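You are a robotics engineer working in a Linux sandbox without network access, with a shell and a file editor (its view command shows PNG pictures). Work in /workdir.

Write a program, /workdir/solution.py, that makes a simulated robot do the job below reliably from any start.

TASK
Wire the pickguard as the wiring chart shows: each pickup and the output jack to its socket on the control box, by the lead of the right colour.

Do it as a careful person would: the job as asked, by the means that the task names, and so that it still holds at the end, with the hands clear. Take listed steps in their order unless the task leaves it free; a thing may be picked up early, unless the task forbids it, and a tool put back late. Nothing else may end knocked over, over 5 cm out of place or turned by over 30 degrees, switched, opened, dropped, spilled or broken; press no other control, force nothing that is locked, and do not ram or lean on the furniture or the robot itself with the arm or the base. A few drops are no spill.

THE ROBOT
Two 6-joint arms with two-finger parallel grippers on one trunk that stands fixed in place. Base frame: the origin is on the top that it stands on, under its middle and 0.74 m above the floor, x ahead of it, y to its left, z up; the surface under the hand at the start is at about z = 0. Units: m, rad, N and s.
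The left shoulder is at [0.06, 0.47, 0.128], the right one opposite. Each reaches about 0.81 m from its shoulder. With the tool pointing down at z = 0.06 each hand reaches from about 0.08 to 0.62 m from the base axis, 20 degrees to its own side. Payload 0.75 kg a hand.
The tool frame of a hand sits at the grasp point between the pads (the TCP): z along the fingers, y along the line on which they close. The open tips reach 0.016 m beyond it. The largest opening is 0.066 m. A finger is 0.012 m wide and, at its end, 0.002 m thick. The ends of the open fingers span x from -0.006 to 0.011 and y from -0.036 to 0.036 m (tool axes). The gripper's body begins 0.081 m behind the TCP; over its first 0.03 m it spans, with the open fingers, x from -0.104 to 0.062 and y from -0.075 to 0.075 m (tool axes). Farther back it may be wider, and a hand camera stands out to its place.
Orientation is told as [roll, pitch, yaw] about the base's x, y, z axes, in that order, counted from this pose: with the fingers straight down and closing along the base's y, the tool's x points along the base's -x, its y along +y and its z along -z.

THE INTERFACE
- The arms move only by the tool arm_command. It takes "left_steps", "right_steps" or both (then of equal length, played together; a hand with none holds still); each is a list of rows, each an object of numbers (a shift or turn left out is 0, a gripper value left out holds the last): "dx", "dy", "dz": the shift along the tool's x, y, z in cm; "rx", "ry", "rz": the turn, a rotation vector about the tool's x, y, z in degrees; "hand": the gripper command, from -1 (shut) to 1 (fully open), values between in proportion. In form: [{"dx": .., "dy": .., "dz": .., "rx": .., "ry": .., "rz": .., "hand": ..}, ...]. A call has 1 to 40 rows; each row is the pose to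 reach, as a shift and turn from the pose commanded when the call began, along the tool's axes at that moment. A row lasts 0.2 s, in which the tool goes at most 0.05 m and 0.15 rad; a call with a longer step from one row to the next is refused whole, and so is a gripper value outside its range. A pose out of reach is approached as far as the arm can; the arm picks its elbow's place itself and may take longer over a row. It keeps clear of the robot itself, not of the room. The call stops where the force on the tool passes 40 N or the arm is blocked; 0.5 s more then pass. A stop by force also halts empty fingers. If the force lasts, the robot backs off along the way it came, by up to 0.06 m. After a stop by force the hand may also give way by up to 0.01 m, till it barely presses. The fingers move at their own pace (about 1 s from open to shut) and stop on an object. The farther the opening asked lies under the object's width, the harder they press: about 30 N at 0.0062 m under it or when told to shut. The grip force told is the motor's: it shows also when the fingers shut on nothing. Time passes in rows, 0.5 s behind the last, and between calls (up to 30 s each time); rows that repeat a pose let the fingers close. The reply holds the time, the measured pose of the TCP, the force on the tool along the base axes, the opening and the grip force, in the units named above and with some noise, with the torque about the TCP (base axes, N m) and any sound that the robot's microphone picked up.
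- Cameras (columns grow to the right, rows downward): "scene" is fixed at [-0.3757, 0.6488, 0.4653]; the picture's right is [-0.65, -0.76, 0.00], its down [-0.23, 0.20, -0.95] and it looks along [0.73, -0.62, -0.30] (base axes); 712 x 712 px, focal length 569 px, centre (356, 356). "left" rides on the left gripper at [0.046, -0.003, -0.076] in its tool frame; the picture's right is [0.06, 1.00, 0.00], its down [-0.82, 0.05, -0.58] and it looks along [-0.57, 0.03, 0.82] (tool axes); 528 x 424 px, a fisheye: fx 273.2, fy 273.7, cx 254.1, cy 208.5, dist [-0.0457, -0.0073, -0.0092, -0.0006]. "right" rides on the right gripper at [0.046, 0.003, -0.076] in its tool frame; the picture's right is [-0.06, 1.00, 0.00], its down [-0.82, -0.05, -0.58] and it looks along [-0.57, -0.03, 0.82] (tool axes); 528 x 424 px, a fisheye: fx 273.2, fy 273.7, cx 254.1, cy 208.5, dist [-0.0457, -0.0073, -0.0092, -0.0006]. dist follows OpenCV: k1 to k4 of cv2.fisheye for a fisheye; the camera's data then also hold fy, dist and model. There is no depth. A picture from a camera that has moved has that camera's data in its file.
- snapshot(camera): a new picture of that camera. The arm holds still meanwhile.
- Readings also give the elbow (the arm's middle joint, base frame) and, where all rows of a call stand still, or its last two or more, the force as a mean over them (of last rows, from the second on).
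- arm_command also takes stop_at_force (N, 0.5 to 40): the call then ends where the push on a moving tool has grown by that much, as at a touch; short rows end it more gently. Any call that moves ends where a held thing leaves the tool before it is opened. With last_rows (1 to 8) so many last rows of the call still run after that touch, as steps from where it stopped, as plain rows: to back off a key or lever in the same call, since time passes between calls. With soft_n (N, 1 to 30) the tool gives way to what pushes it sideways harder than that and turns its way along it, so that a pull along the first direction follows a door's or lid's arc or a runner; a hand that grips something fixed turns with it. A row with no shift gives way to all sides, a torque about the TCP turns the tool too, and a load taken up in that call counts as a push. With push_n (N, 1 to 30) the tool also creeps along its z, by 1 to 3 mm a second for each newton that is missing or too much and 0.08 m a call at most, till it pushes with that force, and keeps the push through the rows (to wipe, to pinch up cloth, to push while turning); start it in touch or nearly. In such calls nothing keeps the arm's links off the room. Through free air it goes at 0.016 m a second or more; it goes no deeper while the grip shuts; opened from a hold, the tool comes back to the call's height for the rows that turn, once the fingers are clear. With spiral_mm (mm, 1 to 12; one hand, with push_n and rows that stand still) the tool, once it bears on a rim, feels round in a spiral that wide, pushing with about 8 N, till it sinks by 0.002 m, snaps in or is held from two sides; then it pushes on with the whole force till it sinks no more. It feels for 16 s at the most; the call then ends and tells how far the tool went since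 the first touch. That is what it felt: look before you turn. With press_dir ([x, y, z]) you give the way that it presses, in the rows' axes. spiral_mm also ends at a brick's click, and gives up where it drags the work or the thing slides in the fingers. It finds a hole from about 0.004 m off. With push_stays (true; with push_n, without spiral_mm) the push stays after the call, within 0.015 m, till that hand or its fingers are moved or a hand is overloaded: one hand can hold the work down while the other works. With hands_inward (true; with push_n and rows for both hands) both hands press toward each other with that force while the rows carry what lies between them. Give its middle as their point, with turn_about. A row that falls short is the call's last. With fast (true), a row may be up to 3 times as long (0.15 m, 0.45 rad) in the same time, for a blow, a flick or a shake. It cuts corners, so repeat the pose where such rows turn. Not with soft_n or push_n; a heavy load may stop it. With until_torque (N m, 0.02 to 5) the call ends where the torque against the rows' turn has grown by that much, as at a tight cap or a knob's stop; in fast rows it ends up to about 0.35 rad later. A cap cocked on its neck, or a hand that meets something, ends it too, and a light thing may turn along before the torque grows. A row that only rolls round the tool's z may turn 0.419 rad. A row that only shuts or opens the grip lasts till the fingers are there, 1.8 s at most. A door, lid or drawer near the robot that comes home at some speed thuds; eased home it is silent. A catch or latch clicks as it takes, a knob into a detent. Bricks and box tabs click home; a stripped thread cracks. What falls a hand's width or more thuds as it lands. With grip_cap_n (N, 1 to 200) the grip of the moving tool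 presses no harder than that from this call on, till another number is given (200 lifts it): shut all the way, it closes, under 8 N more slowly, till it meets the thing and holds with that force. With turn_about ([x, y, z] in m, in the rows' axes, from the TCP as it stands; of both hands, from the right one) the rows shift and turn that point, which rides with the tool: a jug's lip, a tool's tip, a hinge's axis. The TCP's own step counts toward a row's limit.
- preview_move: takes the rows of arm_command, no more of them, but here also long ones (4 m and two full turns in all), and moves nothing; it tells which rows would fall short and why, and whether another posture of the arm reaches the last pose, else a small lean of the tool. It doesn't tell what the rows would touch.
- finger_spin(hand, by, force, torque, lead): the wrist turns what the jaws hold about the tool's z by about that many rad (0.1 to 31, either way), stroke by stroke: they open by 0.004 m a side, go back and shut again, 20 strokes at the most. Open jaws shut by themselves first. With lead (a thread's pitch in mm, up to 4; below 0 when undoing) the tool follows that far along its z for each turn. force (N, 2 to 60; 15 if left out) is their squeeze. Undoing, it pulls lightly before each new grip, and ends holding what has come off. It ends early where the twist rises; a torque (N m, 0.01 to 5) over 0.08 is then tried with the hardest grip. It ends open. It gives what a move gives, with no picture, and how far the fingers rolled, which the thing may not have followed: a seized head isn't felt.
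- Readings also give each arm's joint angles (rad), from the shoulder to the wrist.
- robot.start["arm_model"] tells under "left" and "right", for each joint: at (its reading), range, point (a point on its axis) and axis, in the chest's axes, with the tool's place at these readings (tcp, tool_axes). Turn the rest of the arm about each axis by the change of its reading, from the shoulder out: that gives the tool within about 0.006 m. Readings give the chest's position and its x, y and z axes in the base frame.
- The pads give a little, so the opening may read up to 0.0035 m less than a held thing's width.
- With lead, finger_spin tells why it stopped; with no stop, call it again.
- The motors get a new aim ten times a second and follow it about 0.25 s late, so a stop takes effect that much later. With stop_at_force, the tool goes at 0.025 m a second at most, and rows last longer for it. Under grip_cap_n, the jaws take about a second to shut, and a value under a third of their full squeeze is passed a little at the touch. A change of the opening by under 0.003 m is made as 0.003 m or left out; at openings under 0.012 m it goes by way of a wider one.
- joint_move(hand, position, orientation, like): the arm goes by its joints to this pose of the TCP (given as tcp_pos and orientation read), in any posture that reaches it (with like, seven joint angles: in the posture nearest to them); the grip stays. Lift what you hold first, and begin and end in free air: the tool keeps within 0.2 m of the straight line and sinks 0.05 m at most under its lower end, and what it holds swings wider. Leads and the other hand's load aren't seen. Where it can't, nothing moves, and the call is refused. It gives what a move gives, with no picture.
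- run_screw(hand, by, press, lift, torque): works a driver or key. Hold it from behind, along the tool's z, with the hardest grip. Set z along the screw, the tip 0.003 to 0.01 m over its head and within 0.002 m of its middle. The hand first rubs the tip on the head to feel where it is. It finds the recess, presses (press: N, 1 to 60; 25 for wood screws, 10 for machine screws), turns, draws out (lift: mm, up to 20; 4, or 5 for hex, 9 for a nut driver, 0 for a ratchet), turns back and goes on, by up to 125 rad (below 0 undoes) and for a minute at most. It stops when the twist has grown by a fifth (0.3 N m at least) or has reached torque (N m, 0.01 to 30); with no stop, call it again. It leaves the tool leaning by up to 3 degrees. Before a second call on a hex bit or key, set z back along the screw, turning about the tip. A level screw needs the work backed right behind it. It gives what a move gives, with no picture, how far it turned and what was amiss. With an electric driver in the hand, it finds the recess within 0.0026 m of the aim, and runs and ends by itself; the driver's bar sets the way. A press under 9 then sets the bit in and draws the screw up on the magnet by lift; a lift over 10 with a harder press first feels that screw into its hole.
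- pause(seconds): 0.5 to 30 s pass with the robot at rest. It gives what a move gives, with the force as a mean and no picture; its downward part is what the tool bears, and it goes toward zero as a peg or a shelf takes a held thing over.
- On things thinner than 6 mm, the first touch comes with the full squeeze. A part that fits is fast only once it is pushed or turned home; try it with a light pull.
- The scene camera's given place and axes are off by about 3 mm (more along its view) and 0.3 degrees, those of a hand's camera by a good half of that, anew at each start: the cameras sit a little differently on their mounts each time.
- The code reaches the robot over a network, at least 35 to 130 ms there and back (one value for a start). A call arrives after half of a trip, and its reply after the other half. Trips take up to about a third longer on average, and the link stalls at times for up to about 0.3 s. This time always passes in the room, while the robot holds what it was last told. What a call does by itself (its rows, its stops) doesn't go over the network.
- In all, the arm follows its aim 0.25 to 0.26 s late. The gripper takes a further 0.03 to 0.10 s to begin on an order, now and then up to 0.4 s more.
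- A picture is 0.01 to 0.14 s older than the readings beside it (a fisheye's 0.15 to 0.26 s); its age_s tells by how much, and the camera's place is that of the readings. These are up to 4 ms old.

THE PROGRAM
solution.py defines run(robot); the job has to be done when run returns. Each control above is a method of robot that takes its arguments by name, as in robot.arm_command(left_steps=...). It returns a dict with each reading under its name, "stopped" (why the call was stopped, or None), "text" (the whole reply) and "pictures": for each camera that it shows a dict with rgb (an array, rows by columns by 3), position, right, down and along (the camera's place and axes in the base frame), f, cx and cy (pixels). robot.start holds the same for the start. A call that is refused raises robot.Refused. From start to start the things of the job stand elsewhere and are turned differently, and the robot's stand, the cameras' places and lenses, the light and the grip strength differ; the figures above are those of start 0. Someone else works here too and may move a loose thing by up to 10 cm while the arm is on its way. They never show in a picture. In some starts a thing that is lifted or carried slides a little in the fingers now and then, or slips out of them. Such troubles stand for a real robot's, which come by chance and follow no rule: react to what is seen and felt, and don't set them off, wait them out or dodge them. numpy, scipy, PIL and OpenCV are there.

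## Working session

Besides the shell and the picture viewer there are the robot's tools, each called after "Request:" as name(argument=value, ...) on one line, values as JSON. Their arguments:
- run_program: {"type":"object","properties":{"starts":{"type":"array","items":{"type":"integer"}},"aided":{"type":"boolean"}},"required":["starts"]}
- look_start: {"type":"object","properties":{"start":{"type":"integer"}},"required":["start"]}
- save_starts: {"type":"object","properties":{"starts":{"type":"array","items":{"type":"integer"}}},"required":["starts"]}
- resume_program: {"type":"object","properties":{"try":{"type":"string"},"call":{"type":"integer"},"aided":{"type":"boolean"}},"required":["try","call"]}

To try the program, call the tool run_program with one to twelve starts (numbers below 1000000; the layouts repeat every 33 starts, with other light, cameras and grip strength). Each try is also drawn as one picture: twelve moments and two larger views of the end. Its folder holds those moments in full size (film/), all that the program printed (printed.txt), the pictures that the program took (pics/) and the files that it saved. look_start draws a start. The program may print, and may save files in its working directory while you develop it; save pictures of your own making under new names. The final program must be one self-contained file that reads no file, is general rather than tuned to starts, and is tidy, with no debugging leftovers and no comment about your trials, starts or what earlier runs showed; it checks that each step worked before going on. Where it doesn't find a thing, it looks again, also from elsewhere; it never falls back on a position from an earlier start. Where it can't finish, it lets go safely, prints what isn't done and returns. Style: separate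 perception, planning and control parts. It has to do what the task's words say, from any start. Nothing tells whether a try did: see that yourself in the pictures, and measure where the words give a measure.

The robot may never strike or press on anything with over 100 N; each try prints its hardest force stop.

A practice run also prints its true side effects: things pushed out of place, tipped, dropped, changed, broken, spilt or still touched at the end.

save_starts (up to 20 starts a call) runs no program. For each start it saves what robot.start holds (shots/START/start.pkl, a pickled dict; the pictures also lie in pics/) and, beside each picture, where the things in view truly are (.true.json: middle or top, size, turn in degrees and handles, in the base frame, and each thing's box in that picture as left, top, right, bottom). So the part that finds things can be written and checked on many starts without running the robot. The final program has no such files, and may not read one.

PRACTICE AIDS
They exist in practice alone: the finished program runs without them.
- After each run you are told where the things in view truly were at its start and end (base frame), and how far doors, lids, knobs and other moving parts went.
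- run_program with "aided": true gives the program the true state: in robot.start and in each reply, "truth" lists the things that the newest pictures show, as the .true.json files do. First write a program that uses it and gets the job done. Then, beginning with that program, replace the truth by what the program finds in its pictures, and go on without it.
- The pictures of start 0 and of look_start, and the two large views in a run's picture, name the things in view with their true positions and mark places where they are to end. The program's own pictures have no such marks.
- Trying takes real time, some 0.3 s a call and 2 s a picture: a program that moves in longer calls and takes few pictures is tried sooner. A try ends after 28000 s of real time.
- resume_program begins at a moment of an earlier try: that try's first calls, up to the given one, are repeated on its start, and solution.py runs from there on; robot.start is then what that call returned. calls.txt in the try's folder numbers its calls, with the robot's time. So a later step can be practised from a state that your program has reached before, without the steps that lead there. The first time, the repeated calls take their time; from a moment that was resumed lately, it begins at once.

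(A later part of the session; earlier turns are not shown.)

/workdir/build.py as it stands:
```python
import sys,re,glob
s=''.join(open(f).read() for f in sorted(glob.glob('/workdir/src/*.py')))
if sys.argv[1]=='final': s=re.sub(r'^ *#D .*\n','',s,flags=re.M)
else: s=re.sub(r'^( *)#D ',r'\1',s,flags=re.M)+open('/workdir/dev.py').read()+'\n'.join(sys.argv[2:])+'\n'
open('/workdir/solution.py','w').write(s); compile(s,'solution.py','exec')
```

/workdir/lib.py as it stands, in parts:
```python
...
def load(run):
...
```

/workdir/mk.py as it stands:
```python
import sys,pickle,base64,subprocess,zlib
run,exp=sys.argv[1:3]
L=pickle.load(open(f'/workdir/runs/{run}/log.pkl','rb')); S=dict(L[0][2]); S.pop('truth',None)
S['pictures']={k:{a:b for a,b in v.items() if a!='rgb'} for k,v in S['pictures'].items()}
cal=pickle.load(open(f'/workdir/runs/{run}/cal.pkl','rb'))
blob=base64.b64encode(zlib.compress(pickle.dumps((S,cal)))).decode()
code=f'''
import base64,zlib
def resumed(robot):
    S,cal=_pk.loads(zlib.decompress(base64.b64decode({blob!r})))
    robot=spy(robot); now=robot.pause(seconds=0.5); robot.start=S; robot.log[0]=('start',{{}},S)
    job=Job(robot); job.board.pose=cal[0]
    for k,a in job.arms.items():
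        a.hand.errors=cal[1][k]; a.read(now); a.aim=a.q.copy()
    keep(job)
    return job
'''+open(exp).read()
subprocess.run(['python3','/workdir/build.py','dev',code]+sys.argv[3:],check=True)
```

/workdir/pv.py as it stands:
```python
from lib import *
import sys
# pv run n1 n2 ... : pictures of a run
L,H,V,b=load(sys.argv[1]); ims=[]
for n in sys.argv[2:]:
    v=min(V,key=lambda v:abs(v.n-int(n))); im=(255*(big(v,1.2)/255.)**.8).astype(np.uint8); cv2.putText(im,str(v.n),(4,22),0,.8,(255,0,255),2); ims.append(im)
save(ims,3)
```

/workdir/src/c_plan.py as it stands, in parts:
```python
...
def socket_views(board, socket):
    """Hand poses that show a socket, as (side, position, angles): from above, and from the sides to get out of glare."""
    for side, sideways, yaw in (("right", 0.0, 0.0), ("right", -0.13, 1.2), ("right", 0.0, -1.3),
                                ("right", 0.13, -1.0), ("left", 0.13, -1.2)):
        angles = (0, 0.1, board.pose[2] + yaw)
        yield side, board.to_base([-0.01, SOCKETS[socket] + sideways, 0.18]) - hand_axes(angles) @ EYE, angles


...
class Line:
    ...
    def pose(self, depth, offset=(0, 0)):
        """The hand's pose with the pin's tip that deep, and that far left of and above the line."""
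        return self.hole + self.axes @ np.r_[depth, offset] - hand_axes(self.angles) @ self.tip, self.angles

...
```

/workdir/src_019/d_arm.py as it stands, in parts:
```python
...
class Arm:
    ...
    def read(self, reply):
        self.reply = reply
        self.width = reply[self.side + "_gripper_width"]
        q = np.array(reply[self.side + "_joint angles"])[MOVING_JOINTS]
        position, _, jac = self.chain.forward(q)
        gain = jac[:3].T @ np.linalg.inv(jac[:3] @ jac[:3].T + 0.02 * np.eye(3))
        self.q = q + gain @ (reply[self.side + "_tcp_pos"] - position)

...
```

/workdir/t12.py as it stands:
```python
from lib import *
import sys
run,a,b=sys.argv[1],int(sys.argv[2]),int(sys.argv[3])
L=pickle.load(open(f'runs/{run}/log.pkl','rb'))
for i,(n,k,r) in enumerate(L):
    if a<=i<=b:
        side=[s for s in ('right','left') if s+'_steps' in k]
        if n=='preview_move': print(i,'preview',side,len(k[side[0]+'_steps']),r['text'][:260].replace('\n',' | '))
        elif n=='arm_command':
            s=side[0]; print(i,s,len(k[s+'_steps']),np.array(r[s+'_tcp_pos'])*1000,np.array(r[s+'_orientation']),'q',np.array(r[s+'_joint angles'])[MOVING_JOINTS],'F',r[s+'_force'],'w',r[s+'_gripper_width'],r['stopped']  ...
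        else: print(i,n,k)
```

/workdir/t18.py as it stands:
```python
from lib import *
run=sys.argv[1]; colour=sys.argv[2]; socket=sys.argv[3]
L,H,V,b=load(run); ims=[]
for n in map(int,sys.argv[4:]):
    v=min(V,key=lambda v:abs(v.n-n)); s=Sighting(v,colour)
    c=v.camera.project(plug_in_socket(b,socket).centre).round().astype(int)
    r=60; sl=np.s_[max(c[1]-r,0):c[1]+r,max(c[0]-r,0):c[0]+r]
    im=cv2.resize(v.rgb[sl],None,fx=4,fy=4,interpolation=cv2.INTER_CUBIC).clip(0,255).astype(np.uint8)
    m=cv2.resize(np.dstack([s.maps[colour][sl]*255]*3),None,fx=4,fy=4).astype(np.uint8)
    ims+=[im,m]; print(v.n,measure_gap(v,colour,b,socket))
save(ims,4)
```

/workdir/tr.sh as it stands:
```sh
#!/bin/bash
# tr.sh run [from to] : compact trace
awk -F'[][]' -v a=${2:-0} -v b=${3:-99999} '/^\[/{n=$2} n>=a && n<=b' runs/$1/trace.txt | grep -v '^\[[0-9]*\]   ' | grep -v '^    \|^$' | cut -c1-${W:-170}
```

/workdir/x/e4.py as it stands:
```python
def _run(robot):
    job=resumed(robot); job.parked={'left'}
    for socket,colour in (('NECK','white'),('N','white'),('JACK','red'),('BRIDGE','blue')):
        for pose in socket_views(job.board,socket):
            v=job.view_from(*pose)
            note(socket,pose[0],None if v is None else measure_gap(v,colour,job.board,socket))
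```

Request:
resume_program(try="019_start12", call=430, aided=true)

```text
start 12: the program ran to its end; ended at 536 s after 188 calls; force stops 0; side effects: none; picture: runs/020_start12/film.png
truly, at the start (base frame, m): white lead middle [0.453, 0.15, 0.002]; white plug middle [0.356, 0.115, 0.005], turned 98.0 degrees; white plug middle [0.351, 0.157, 0.005], turned 98.0 degrees; yellow lead middle [0.19, -0.213, 0.002]; yellow plug middle [0.12, -0.152, 0.005], turned 36.0 degrees; yellow plug middle [0.154, -0.128, 0.005], turned 36.0 degrees; blue lead middle [0.23, -0.391, 0.002]; blue plug middle [0.208, -0.313, 0.005], turned 1.0 degrees; blue plug middle [0.25, -0.312, 0.005], turned 1.0 degrees; red lead middle [0.283, -0.509, 0.002]; red plug middle [0.22, -0.55, 0.005], turned 107.0 degrees; red plug middle [0.208, -0.51, 0.005], turned 107.0 degrees; bracing leaflet middle [0.583, 0.545, 0.133], turned -90.0 degrees; long tone bar middle [0.265, 0.32, 0.007], turned 0.0 degrees; bridge plate middle [0.385, 0.26, 0.01], turned 0.0 degrees; plate rest middle [0.385, 0.26, 0.004], turned -90.0 degrees
truly, at the end (base frame, m): white lead middle [0.453, 0.15, 0.002]; white plug middle [0.356, 0.115, 0.005], turned 98.0 degrees; white plug middle [0.351, 0.157, 0.005], turned 98.0 degrees; yellow lead middle [0.262, -0.176, 0.021]; yellow plug middle [0.344, -0.103, 0.038], turned -90.0 degrees; yellow plug middle [0.344, -0.25, 0.039], turned -90.0 degrees; blue lead middle [0.274, -0.221, 0.024]; blue plug middle [0.343, -0.156, 0.039], turned -90.0 degrees; blue plug middle [0.344, -0.284, 0.038], turned -90.0 degrees; red lead middle [0.302, -0.358, 0.03]; red plug middle [0.343, -0.318, 0.038], turned -90.0 degrees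; red plug middle [0.344, -0.41, 0.039], turned -90.0 degrees; long tone bar middle [0.265, 0.32, 0.007], turned 0.0 degrees; short tone bar middle [0.255, 0.28, 0.006], turned 0.0 degrees; finger brace middle [0.24, 0.24, 0.005], turned 0.0 degrees; bridge plate middle [0.385, 0.26, 0.01], turned 0.0 degrees
```

```bash
cd /workdir && W=150 ./tr.sh 020_start12; python3 mk.py 019_start11 x/e4.py
```

```text
[5] search red ['(207.3 -458.6 5.0 y241 p0.0 s0.97)']
[29] tug red [ 207.34 -458.64    5.  ] 12
[34] cord right (237.7 -414.4 5.0 y45 p0.0 s0.00) 0.015268722
[49] down [  0.19   1.   -10.21] [-4.3, -2.1, 4.7]
[50] shut 0.0003 (0.2 0.0 -10.2 y0 p0.2 s0.00)
[54] laid [ 234.34 -348.21   27.93] [-0.   -0.01  0.79] 0.0003
[60] search red ['(203.2 -390.1 5.0 y242 p0.0 s0.94)']
[79] inspect 3 (203.8 -390.4 8.5 y239 p11.8 s0.96) TRUE [ 201. -390.    7.] y-31 t75
[79] grasp right False -0.4 [ 0.   -0.19 -2.11] 0.0 0.022 cost 2.71 blocked 0.00
[95] down [ -0.41   0.79 -12.84] [1.0, 2.9, 5.6]
[96] shut 0.009 (-0.4 0.0 -12.8 y0 p23.3 s0.00)
[101] laid [ 168.99 -289.97   18.09] [ 0.   -0.41  0.01] 0.009
[107] search red ['(180.9 -293.7 5.0 y291 p0.0 s0.98)']
[120] inspect 3 (181.3 -293.7 6.3 y291 p-1.1 s0.95) TRUE [ 181. -294.    5.] y-69 t90
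[120] grasp right False 0 [ 0.    0.   -1.21] 0.0 0.017 cost -0.83 blocked 0.04
[134] down [  0.79  -0.8  -10.83] [-2.7, 0.6, 1.5]
[135] shut 0.0093 (0.8 0.0 -10.2 y0 p-0.2 s0.00)
[142] held red JACK 0.009 (0.8 0.0 -10.2 y0 p-0.2 s0.00) (-0.1 0.1 -10.2 y0 p-0.2 s0.85) hand [ 292.6  -411.64   48.9 ] TRUE [ 292. -411.   39.] y0 t9
[149] glide [-2.14 -0.01  0.23] aim (0, 0) pitch 0.00
[155] pushed False [ 1.78  0.08 -0.35] NO CLICK 8.0
[160] held red JACK 0.009 (0.8 0.0 -10.2 y0 p-0.2 s0.00) (-0.2 0.1 -10.2 y0 p-0.2 s0.87) hand [ 292.12 -409.62   47.82] TRUE [ 292. -409.   38.] y-1 t
[167] glide [-2.88 -0.03  0.49] aim (0, 0) pitch 0.00
[181] pushed True [14.57 -0.21 -0.63] snap 10.0
[188] gap JACK [-1.32 -0.38 -7.41] [1.]
```

Request:
resume_program(try="019_start11", call=813, aided=true)

```text
start 11: the program ran to its end; ended at 767 s after 80 calls; force stops 0; side effects: none; picture: runs/021_start11/film.png
truly, at the start (base frame, m): white lead middle [0.402, 0.236, 0.002]; white plug middle [0.325, 0.172, 0.005], turned 124.0 degrees; white plug middle [0.301, 0.207, 0.005], turned 124.0 degrees; yellow lead middle [0.122, -0.119, 0.002]; yellow plug middle [0.163, -0.035, 0.005], turned -39.0 degrees; yellow plug middle [0.195, -0.062, 0.005], turned -39.0 degrees; blue lead middle [0.21, -0.301, 0.002]; blue plug middle [0.23, -0.223, 0.005], turned -29.0 degrees; blue plug middle [0.267, -0.244, 0.005], turned -29.0 degrees; red lead middle [0.357, -0.436, 0.002]; red plug middle [0.287, -0.465, 0.005], turned 96.0 degrees; red plug middle [0.282, -0.423, 0.005], turned 96.0 degrees; long tone bar middle [0.315, 0.37, 0.007], turned 0.0 degrees; bridge plate middle [0.435, 0.31, 0.01], turned 0.0 degrees; plate rest middle [0.435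, 0.31, 0.004], turned -90.0 degrees; short tone bar middle [0.305, 0.33, 0.006], turned 0.0 degrees
truly, at the end (base frame, m): white lead middle [0.318, -0.083, 0.03]; white plug middle [0.393, 0.0, 0.038], turned 90.0 degrees; white plug middle [0.394, -0.166, 0.039], turned -90.0 degrees; yellow lead middle [0.313, -0.128, 0.02]; yellow plug middle [0.393, -0.053, 0.039], turned -90.0 degrees; yellow plug middle [0.394, -0.2, 0.038], turned -90.0 degrees; blue lead middle [0.325, -0.171, 0.021]; blue plug middle [0.393, -0.106, 0.039], turned -90.0 degrees; blue plug middle [0.394, -0.234, 0.039], turned -90.0 degrees; red lead middle [0.327, -0.31, 0.049]; red plug middle [0.394, -0.36, 0.039], turned 143.0 degrees; red plug middle [0.394, -0.268, 0.039], turned 90.0 degrees; long tone bar middle [0.315, 0.37, 0.007], turned 0.0 degrees; short tone bar middle [0.305, 0.33, 0.006], turned 0.0 degrees; finger brace middle [0.29, 0.29, 0.005], turned 0.0 degrees; finger brace middle [0.295, 0.255, 0.005], turned -2.0 degrees
```

```bash
cd /workdir && W=150 ./tr.sh 021_start11 | grep -v ' gap '; python3 t18.py 021_start11 white NECK 8 14 ; python3 - <<'EOF'
import pickle
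L=pickle.load(open('/workdir/runs/021_start11/log.pkl','rb'))
print([i for i,(n,k,r) in enumerate(L) if n=='snapshot'])
EOF
```

```text
[1] NECK right None
[6] NECK right (np.float64(0.9362633850644616), np.float64(-0.000977263738507093))
[11] NECK right (np.float64(0.798624883104554), np.float64(-0.0006512809247301499))
[11] NECK right None
[17] NECK left (np.float64(0.9485121233498349), np.float64(-0.0003999178617683502))
[23] N right (np.float64(0.8068383399890188), np.float64(-0.00038557676556847206))
[27] N right (np.float64(0.7618462552919107), np.float64(-0.0013445789394759971))
[32] N right (np.float64(0.8422853884095436), np.float64(-0.0009285659710648985))
[36] N right (np.float64(0.3613814170307973), np.float64(4.544014568545842e-05))
[38] N left None
[44] JACK right (np.float64(0.9983610519591499), np.float64(-0.0005306511099723497))
[48] JACK right (np.float64(0.7709050665006918), np.float64(3.3127216871700928e-06))
[53] JACK right (np.float64(0.9999721979393679), np.float64(-0.0006365959577922778))
[57] JACK right (np.float64(0.4398954309084836), np.float64(-0.0002670496378325825))
[59] JACK left None
[65] BRIDGE right (np.float64(0.9932851624839446), np.float64(0.0005074415994919671))
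[69] BRIDGE right (np.float64(0.604337156695478), np.float64(0.00029862195458672537))
[74] BRIDGE right (np.float64(0.9840278660549837), np.float64(0.00029114005499914105))
[78] BRIDGE right (np.float64(0.4504278565154356), np.float64(0.0009075895737998772))
[80] BRIDGE left None
6 (np.float64(0.9387300450573949), np.float64(-0.0010229415805666359))
11 (np.float64(0.7991497905322296), np.float64(-0.0006533559110181972))
[6, 11, 17, 23, 27, 32, 36, 44, 48, 53, 57, 65, 69, 74, 78]
```

```bash
cd /workdir && python3 pv.py 021_start11 6 27 36 48 57 78
```

```text
(no output)
```

View /workdir/v/m.png

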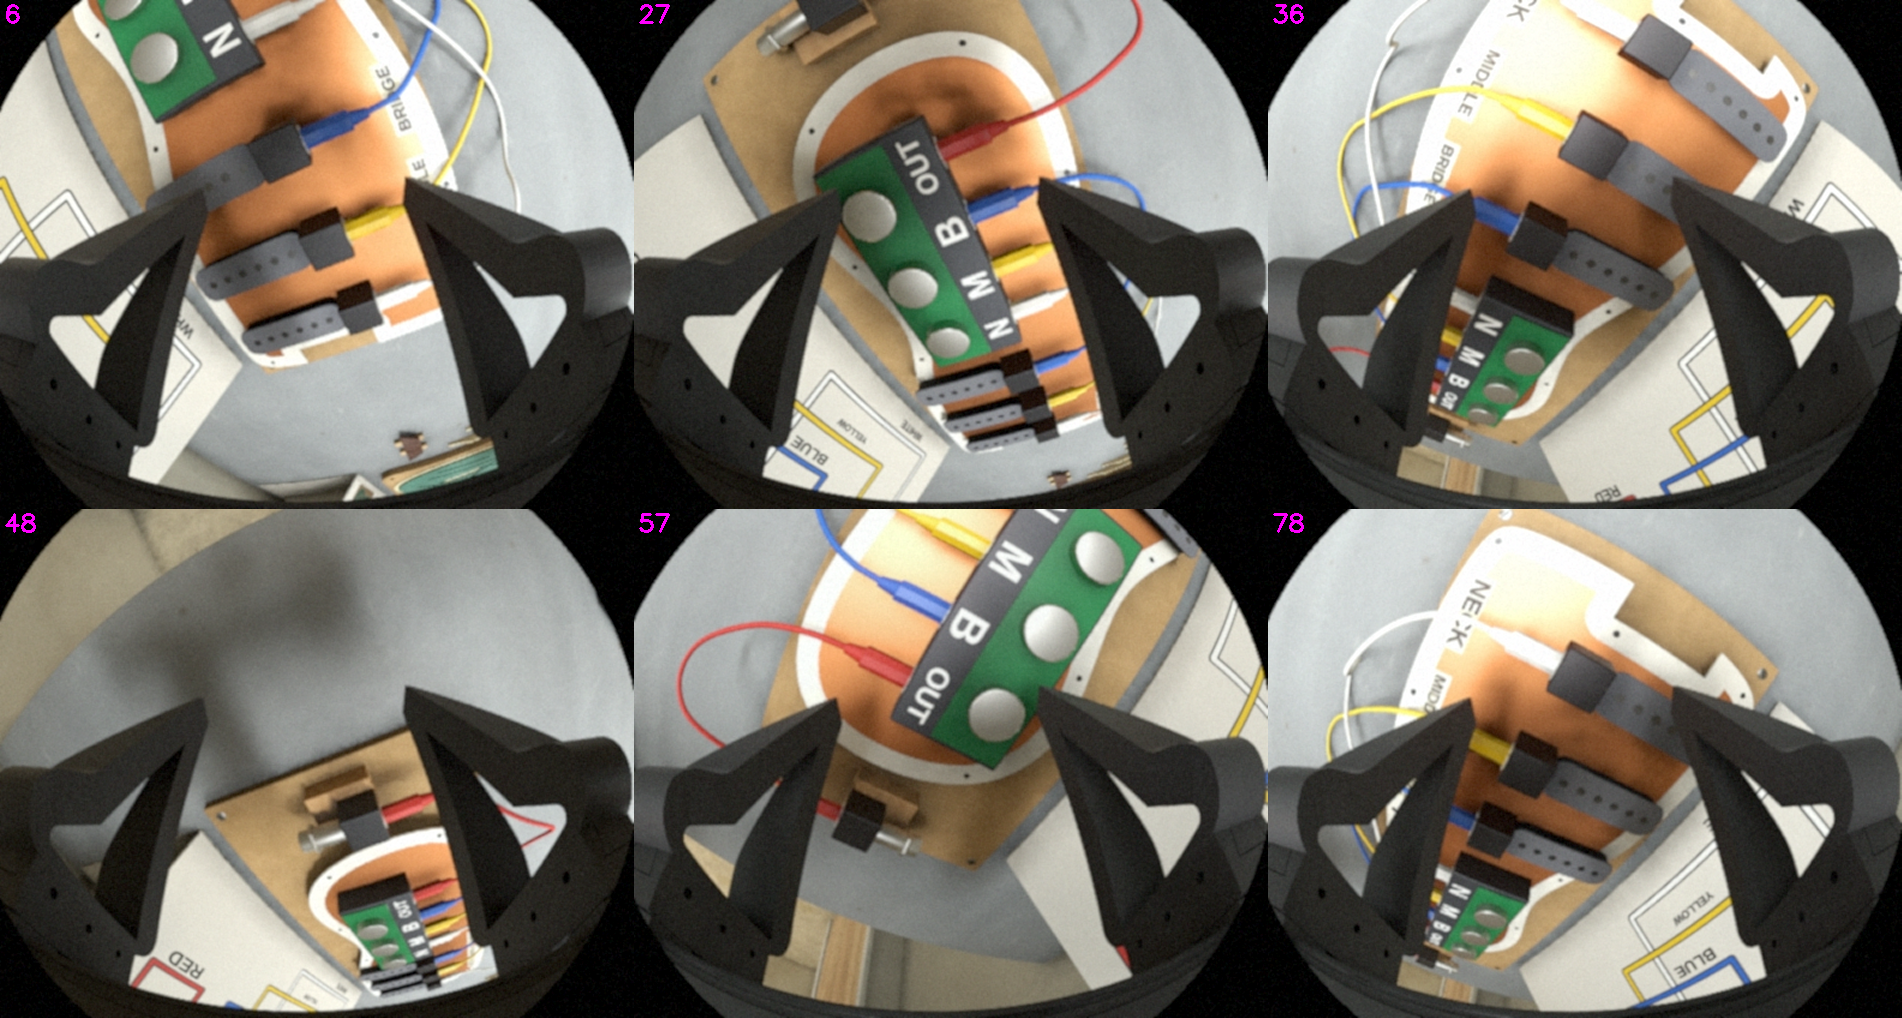

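```bash
cd /workdir && python3 - <<'EOF'
def sub(f,a,b):
    s=open('src/'+f).read(); assert s.count(a)==1,(f,a,s.count(a)); open('src/'+f,'w').write(s.replace(a,b))
sub('c_plan.py','''    """Hand poses that show a socket, as (side, position, angles): from above, and from the sides to get out of glare."""
    for side, sideways, yaw in (("right", 0.0, 0.0), ("right", -0.13, 1.2), ("right", 0.0, -1.3),
                                ("right", 0.13, -1.0), ("left", 0.13, -1.2)):
        angles = (0, 0.1, board.pose[2] + yaw)
''','''    """Hand poses that show a socket, as (side, position, angles): from above, and aslant to get out of glare."""
    for side, sideways, pitch, yaw in (("right", 0.0, 0.1, 0.0), ("right", -0.12, -0.3, 1.5), ("right", 0.0, 0.1, -1.3),
                                       ("right", 0.12, 0.1, -1.57), ("left", 0.12, -0.3, -1.5)):
        angles = (0, pitch, board.pose[2] + yaw)
''')
EOF
python3 mk.py 019_start11 x/e4.py
```

```text
(no output)
```

Request:
resume_program(try="019_start11", call=813, aided=false)

```text
start 11: the program ran to its end; ended at 777 s after 84 calls; force stops 0; side effects: none; picture: runs/022_start11/film.png
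truly, at the start (base frame, m): white lead middle [0.402, 0.236, 0.002]; white plug middle [0.325, 0.172, 0.005], turned 124.0 degrees; white plug middle [0.301, 0.207, 0.005], turned 124.0 degrees; yellow lead middle [0.122, -0.119, 0.002]; yellow plug middle [0.163, -0.035, 0.005], turned -39.0 degrees; yellow plug middle [0.195, -0.062, 0.005], turned -39.0 degrees; blue lead middle [0.21, -0.301, 0.002]; blue plug middle [0.23, -0.223, 0.005], turned -29.0 degrees; blue plug middle [0.267, -0.244, 0.005], turned -29.0 degrees; red lead middle [0.357, -0.436, 0.002]; red plug middle [0.287, -0.465, 0.005], turned 96.0 degrees; red plug middle [0.282, -0.423, 0.005], turned 96.0 degrees; long tone bar middle [0.315, 0.37, 0.007], turned 0.0 degrees; bridge plate middle [0.435, 0.31, 0.01], turned 0.0 degrees; plate rest middle [0.435, 0.31, 0.004], turned -90.0 degrees; short tone bar middle [0.305, 0.33, 0.006], turned 0.0 degrees
truly, at the end (base frame, m): white lead middle [0.318, -0.083, 0.03]; white plug middle [0.393, 0.0, 0.038], turned 90.0 degrees; white plug middle [0.394, -0.166, 0.039], turned -90.0 degrees; yellow lead middle [0.313, -0.128, 0.02]; yellow plug middle [0.393, -0.053, 0.039], turned -90.0 degrees; yellow plug middle [0.394, -0.2, 0.038], turned -90.0 degrees; blue lead middle [0.325, -0.171, 0.021]; blue plug middle [0.393, -0.106, 0.039], turned -90.0 degrees; blue plug middle [0.394, -0.234, 0.039], turned -90.0 degrees; red lead middle [0.327, -0.31, 0.049]; red plug middle [0.394, -0.36, 0.039], turned 143.0 degrees; red plug middle [0.394, -0.268, 0.039], turned 90.0 degrees; wiring chart middle [0.634, -0.16, 0.133], turned -90.0 degrees; finger brace middle [0.295, 0.255, 0.005], turned -2.0 degrees; finger brace middle [0.29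, 0.29, 0.005], turned 0.0 degrees; bridge plate middle [0.434, 0.311, 0.01], turned -3.0 degrees
```

```bash
cd /workdir && W=150 ./tr.sh 022_start11 | grep -v ' gap '; cat > t19.py <<'EOF'
import pickle,sys,glob,numpy as np
for pre in sys.argv[1:]:
  for f in sorted(glob.glob(f'runs/{pre}*/log.pkl')):
    L=pickle.load(open(f,'rb')); seen={}
    for i,(n,k,r) in enumerate(L):
        for t in r.get('truth',[]):
            if 'plug' in t['name'] or 'lead' in t['name']: continue
            key=(t['name'],tuple(np.round(t['size'],3)) if t['name']=='finger brace' else 0)
            c=np.array(t['centre']); old=seen.get(key)
            if old is not None and (np.linalg.norm(old[0]-c)>0.0015 or abs(old[1]-t['yaw'])>1.5): print(f.split('/')[1],t['name'],'between',old[2],i,old[0],old[1],'->',c,t['yaw'])
            seen[key]=(c,t['yaw'],i)
EOF
python3 t19.py 019 | head -20
```

```text
[1] NECK right None
[6] NECK right (np.float64(0.948665195309064), np.float64(-0.00027687496775597966))
[11] NECK right (np.float64(0.7460761269664063), np.float64(-0.0003994783618838932))
[11] NECK right None
[17] NECK left (np.float64(1.0), np.float64(-0.0006434001198065804))
[23] N right (np.float64(0.8175390370409278), np.float64(-0.00037118365579649515))
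[27] N right (np.float64(0.6656817232861238), np.float64(-0.000994839108692078))
[32] N right (np.float64(0.8782696474124404), np.float64(-0.0010359265840575286))
[36] N right (np.float64(0.893142514369067), np.float64(-0.0003407058879075578))
[38] N left None
[44] JACK right (np.float64(0.999489381471101), np.float64(-0.0001744218910603447))
[48] JACK right (np.float64(0.9945182440912023), np.float64(-0.0003526153053825828))
[53] JACK right (np.float64(0.9987411748837022), np.float64(-0.000750208482626512))
[57] JACK right (np.float64(0.9718051908044693), np.float64(-5.707597972388645e-05))
[59] JACK left None
[65] BRIDGE right (np.float64(0.9962728325934971), np.float64(1.7771789911892223e-05))
[69] BRIDGE right (np.float64(0.6571744530297378), np.float64(0.001152724357981607))
[74] BRIDGE right (np.float64(0.978528235326795), np.float64(1.8979244237255318e-05))
[78] BRIDGE right (np.float64(0.9914221956449396), np.float64(0.0004885035133277483))
[84] BRIDGE left (np.float64(0.9987964739694315), np.float64(-0.0008653512270727834))
019_start10 finger brace between 6 6 [0.29  0.29  0.005] 0.0 -> [0.295 0.255 0.005] -2.0
019_start10 finger brace between 6 10 [0.295 0.255 0.005] -2.0 -> [0.29  0.29  0.005] 0.0
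019_start10 finger brace between 10 10 [0.29  0.29  0.005] 0.0 -> [0.295 0.255 0.005] -2.0
019_start10 finger brace between 10 14 [0.295 0.255 0.005] -2.0 -> [0.29  0.29  0.005] 0.0
019_start10 finger brace between 14 14 [0.29  0.29  0.005] 0.0 -> [0.295 0.255 0.005] -2.0
019_start10 finger brace between 14 18 [0.295 0.255 0.005] -2.0 -> [0.29  0.29  0.005] 0.0
019_start10 finger brace between 18 18 [0.29  0.29  0.005] 0.0 -> [0.295 0.255 0.005] -2.0
019_start10 finger brace between 18 22 [0.295 0.255 0.005] -2.0 -> [0.29  0.29  0.005] 0.0
019_start10 finger brace between 22 22 [0.29  0.29  0.005] 0.0 -> [0.295 0.255 0.005] -2.0
019_start10 finger brace between 22 26 [0.295 0.255 0.005] -2.0 -> [0.29  0.29  0.005] 0.0
019_start10 finger brace between 26 26 [0.29  0.29  0.005] 0.0 -> [0.295 0.255 0.005] -2.0
019_start10 finger brace between 26 30 [0.295 0.255 0.005] -2.0 -> [0.29  0.29  0.005] 0.0
019_start10 finger brace between 42 42 [0.29  0.29  0.005] 0.0 -> [0.295 0.255 0.005] -2.0
019_start10 finger brace between 42 46 [0.295 0.255 0.005] -2.0 -> [0.29  0.29  0.005] 0.0
019_start10 finger brace between 46 53 [0.29  0.29  0.005] 0.0 -> [0.295 0.255 0.005] -2.0
019_start10 finger brace between 53 53 [0.295 0.255 0.005] -2.0 -> [0.29  0.29  0.005] 0.0
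019_start10 finger brace between 53 57 [0.29  0.29  0.005] 0.0 -> [0.295 0.255 0.005] -2.0
019_start10 finger brace between 57 57 [0.295 0.255 0.005] -2.0 -> [0.29  0.29  0.005] 0.0
019_start10 finger brace between 57 61 [0.29  0.29  0.005] 0.0 -> [0.295 0.255 0.005] -2.0
019_start10 finger brace between 61 61 [0.295 0.255 0.005] -2.0 -> [0.29  0.29  0.005] 0.0Traceback (most recent call last):
  File "/workdir/t19.py", line 10, in <module>
    if old is not None and (np.linalg.norm(old[0]-c)>0.0015 or abs(old[1]-t['yaw'])>1.5): print(f.split('/')[1],t['name'],'between',old[2],i,old[0],old[1],'->',c,t['yaw'])
                                                                                          ~~~~~^^^^^^^^^^^^^^^^^^^^^^^^^^^^^^^^^^^^^^^^^^^^^^^^^^^^^^^^^^^^^^^^^^^^^^^^^^^^
BrokenPipeError: [Errno 32] Broken pipe
```

```bash
cd /workdir && sed -i "s/key=(t\['name'\],tuple(np.round(t\['size'\],3)) if t\['name'\]=='finger brace' else 0)/key=(t['name'],t['centre'][1]-B>0.44 if t['name']=='finger brace' else 0)/; s/seen={}$/seen={}; B=pickle.load(open(f.replace('log.pkl','cal.pkl'),'rb'))[0][1]/" t19.py && python3 t19.py 019 018 | head -30
```

```text
019_start11 bridge plate between 581 705 [0.435 0.31  0.01 ] 0.0 -> [0.434 0.311 0.01 ] -3.0
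018_start8 finger brace between 563 585 [0.245 0.205 0.005] -2.0 -> [0.21  0.173 0.003] -24.0
018_start8 finger brace between 598 617 [0.21  0.173 0.003] -24.0 -> [ 0.228 -0.073  0.003] 56.0
018_start8 finger brace between 617 636 [ 0.228 -0.073  0.003] 56.0 -> [ 0.234 -0.078  0.003] 59.0
018_start8 finger brace between 659 678 [ 0.234 -0.078  0.003] 59.0 -> [ 0.236 -0.078  0.003] 58.0
```

```bash
cd /workdir && python3 pv.py 019_start11 568 573 581 620 628 705; python3 t12.py 019_start11 594 616 | grep -v preview | cut -c1-130
```

```text
594 left 1 [305.4 210.   15.6] [ 0.01 -0.02  0.6 ] q [ 0.83  0.23  2.03 -0.03  0.89  1.44] F [1.2, -1.5, 0.1] w 0.0091   | 
595 left 1 [303.6 209.6  26.7] [ 0.01 -0.03  0.59] q [ 0.83  0.21  2.02 -0.04  0.92  1.44] F [1.3, -0.2, -6.5] w 0.0091   | 
596 left 2 [303.7 210.5  70.7] [ 0.01 -0.03  0.59] q [ 0.83  0.12  1.96 -0.04  1.06  1.44] F [0.4, -0.7, -6.5] w 0.0091   | 
598 left 5 [276.1  54.1  74.6] [ 0.   -0.04  0.59] q [ 1.11  0.46  1.44 -0.04  1.25  1.71] F [-4.8, 9.9, -1.4] w 0.0091   | 
614 left 18 [233.1 -23.1  78.6] [ 0.03  0.03 -1.71] q [ 1.25  0.65  1.1  -0.04  1.41 -0.46] F [-3.2, 9.5, -1.1] w 0.0091   | 
615 left 5 [226.2 -33.8  17.5] [ 0.02  0.03 -2.1 ] q [ 1.27  0.74  1.14 -0.04  1.27 -0.82] F [0.2, -0.6, 4.0] w 0.0091   | 
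616 left 1 [225.7 -33.7  15.5] [ 0.02  0.04 -2.1 ] q [ 1.27  0.74  1.14 -0.04  1.26 -0.82] F [-3.1, 7.1, 1.8] w 0.0201   | 
```

View /workdir/v/m.png

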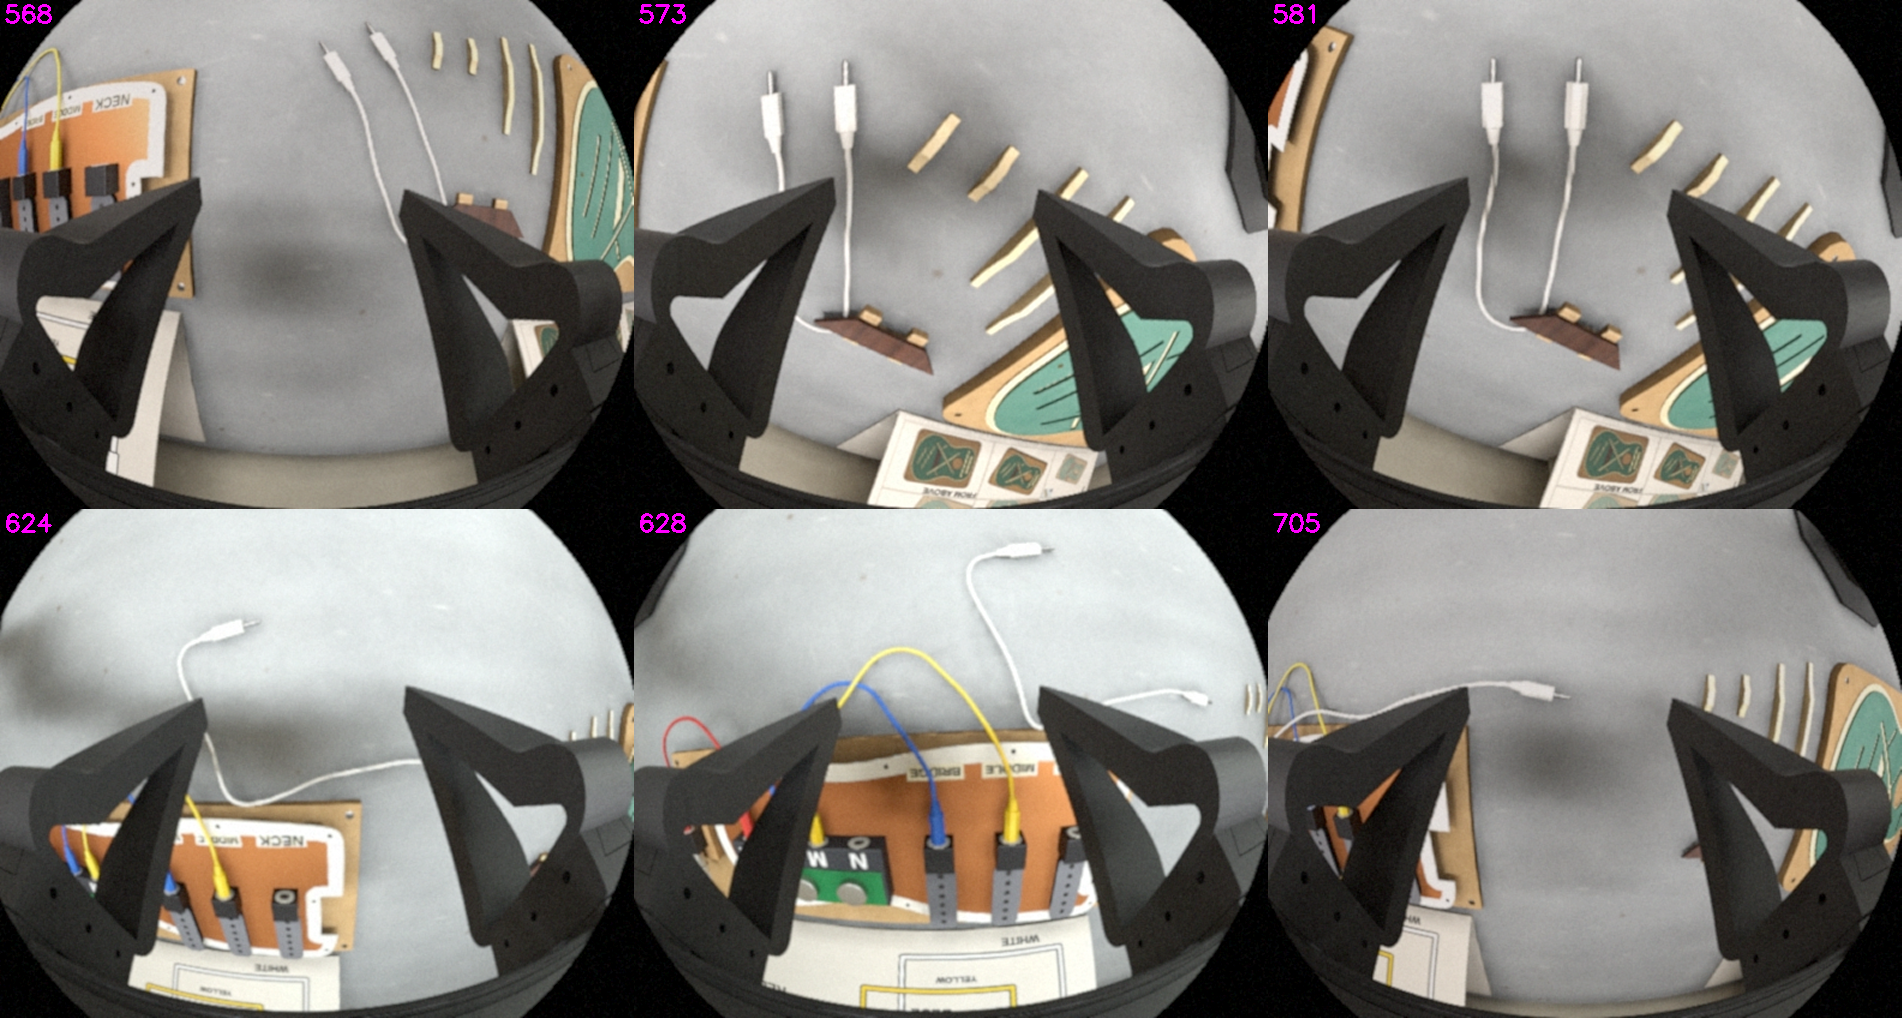

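```bash
cd /workdir && python3 build.py dev
```

```text
(no output)
```

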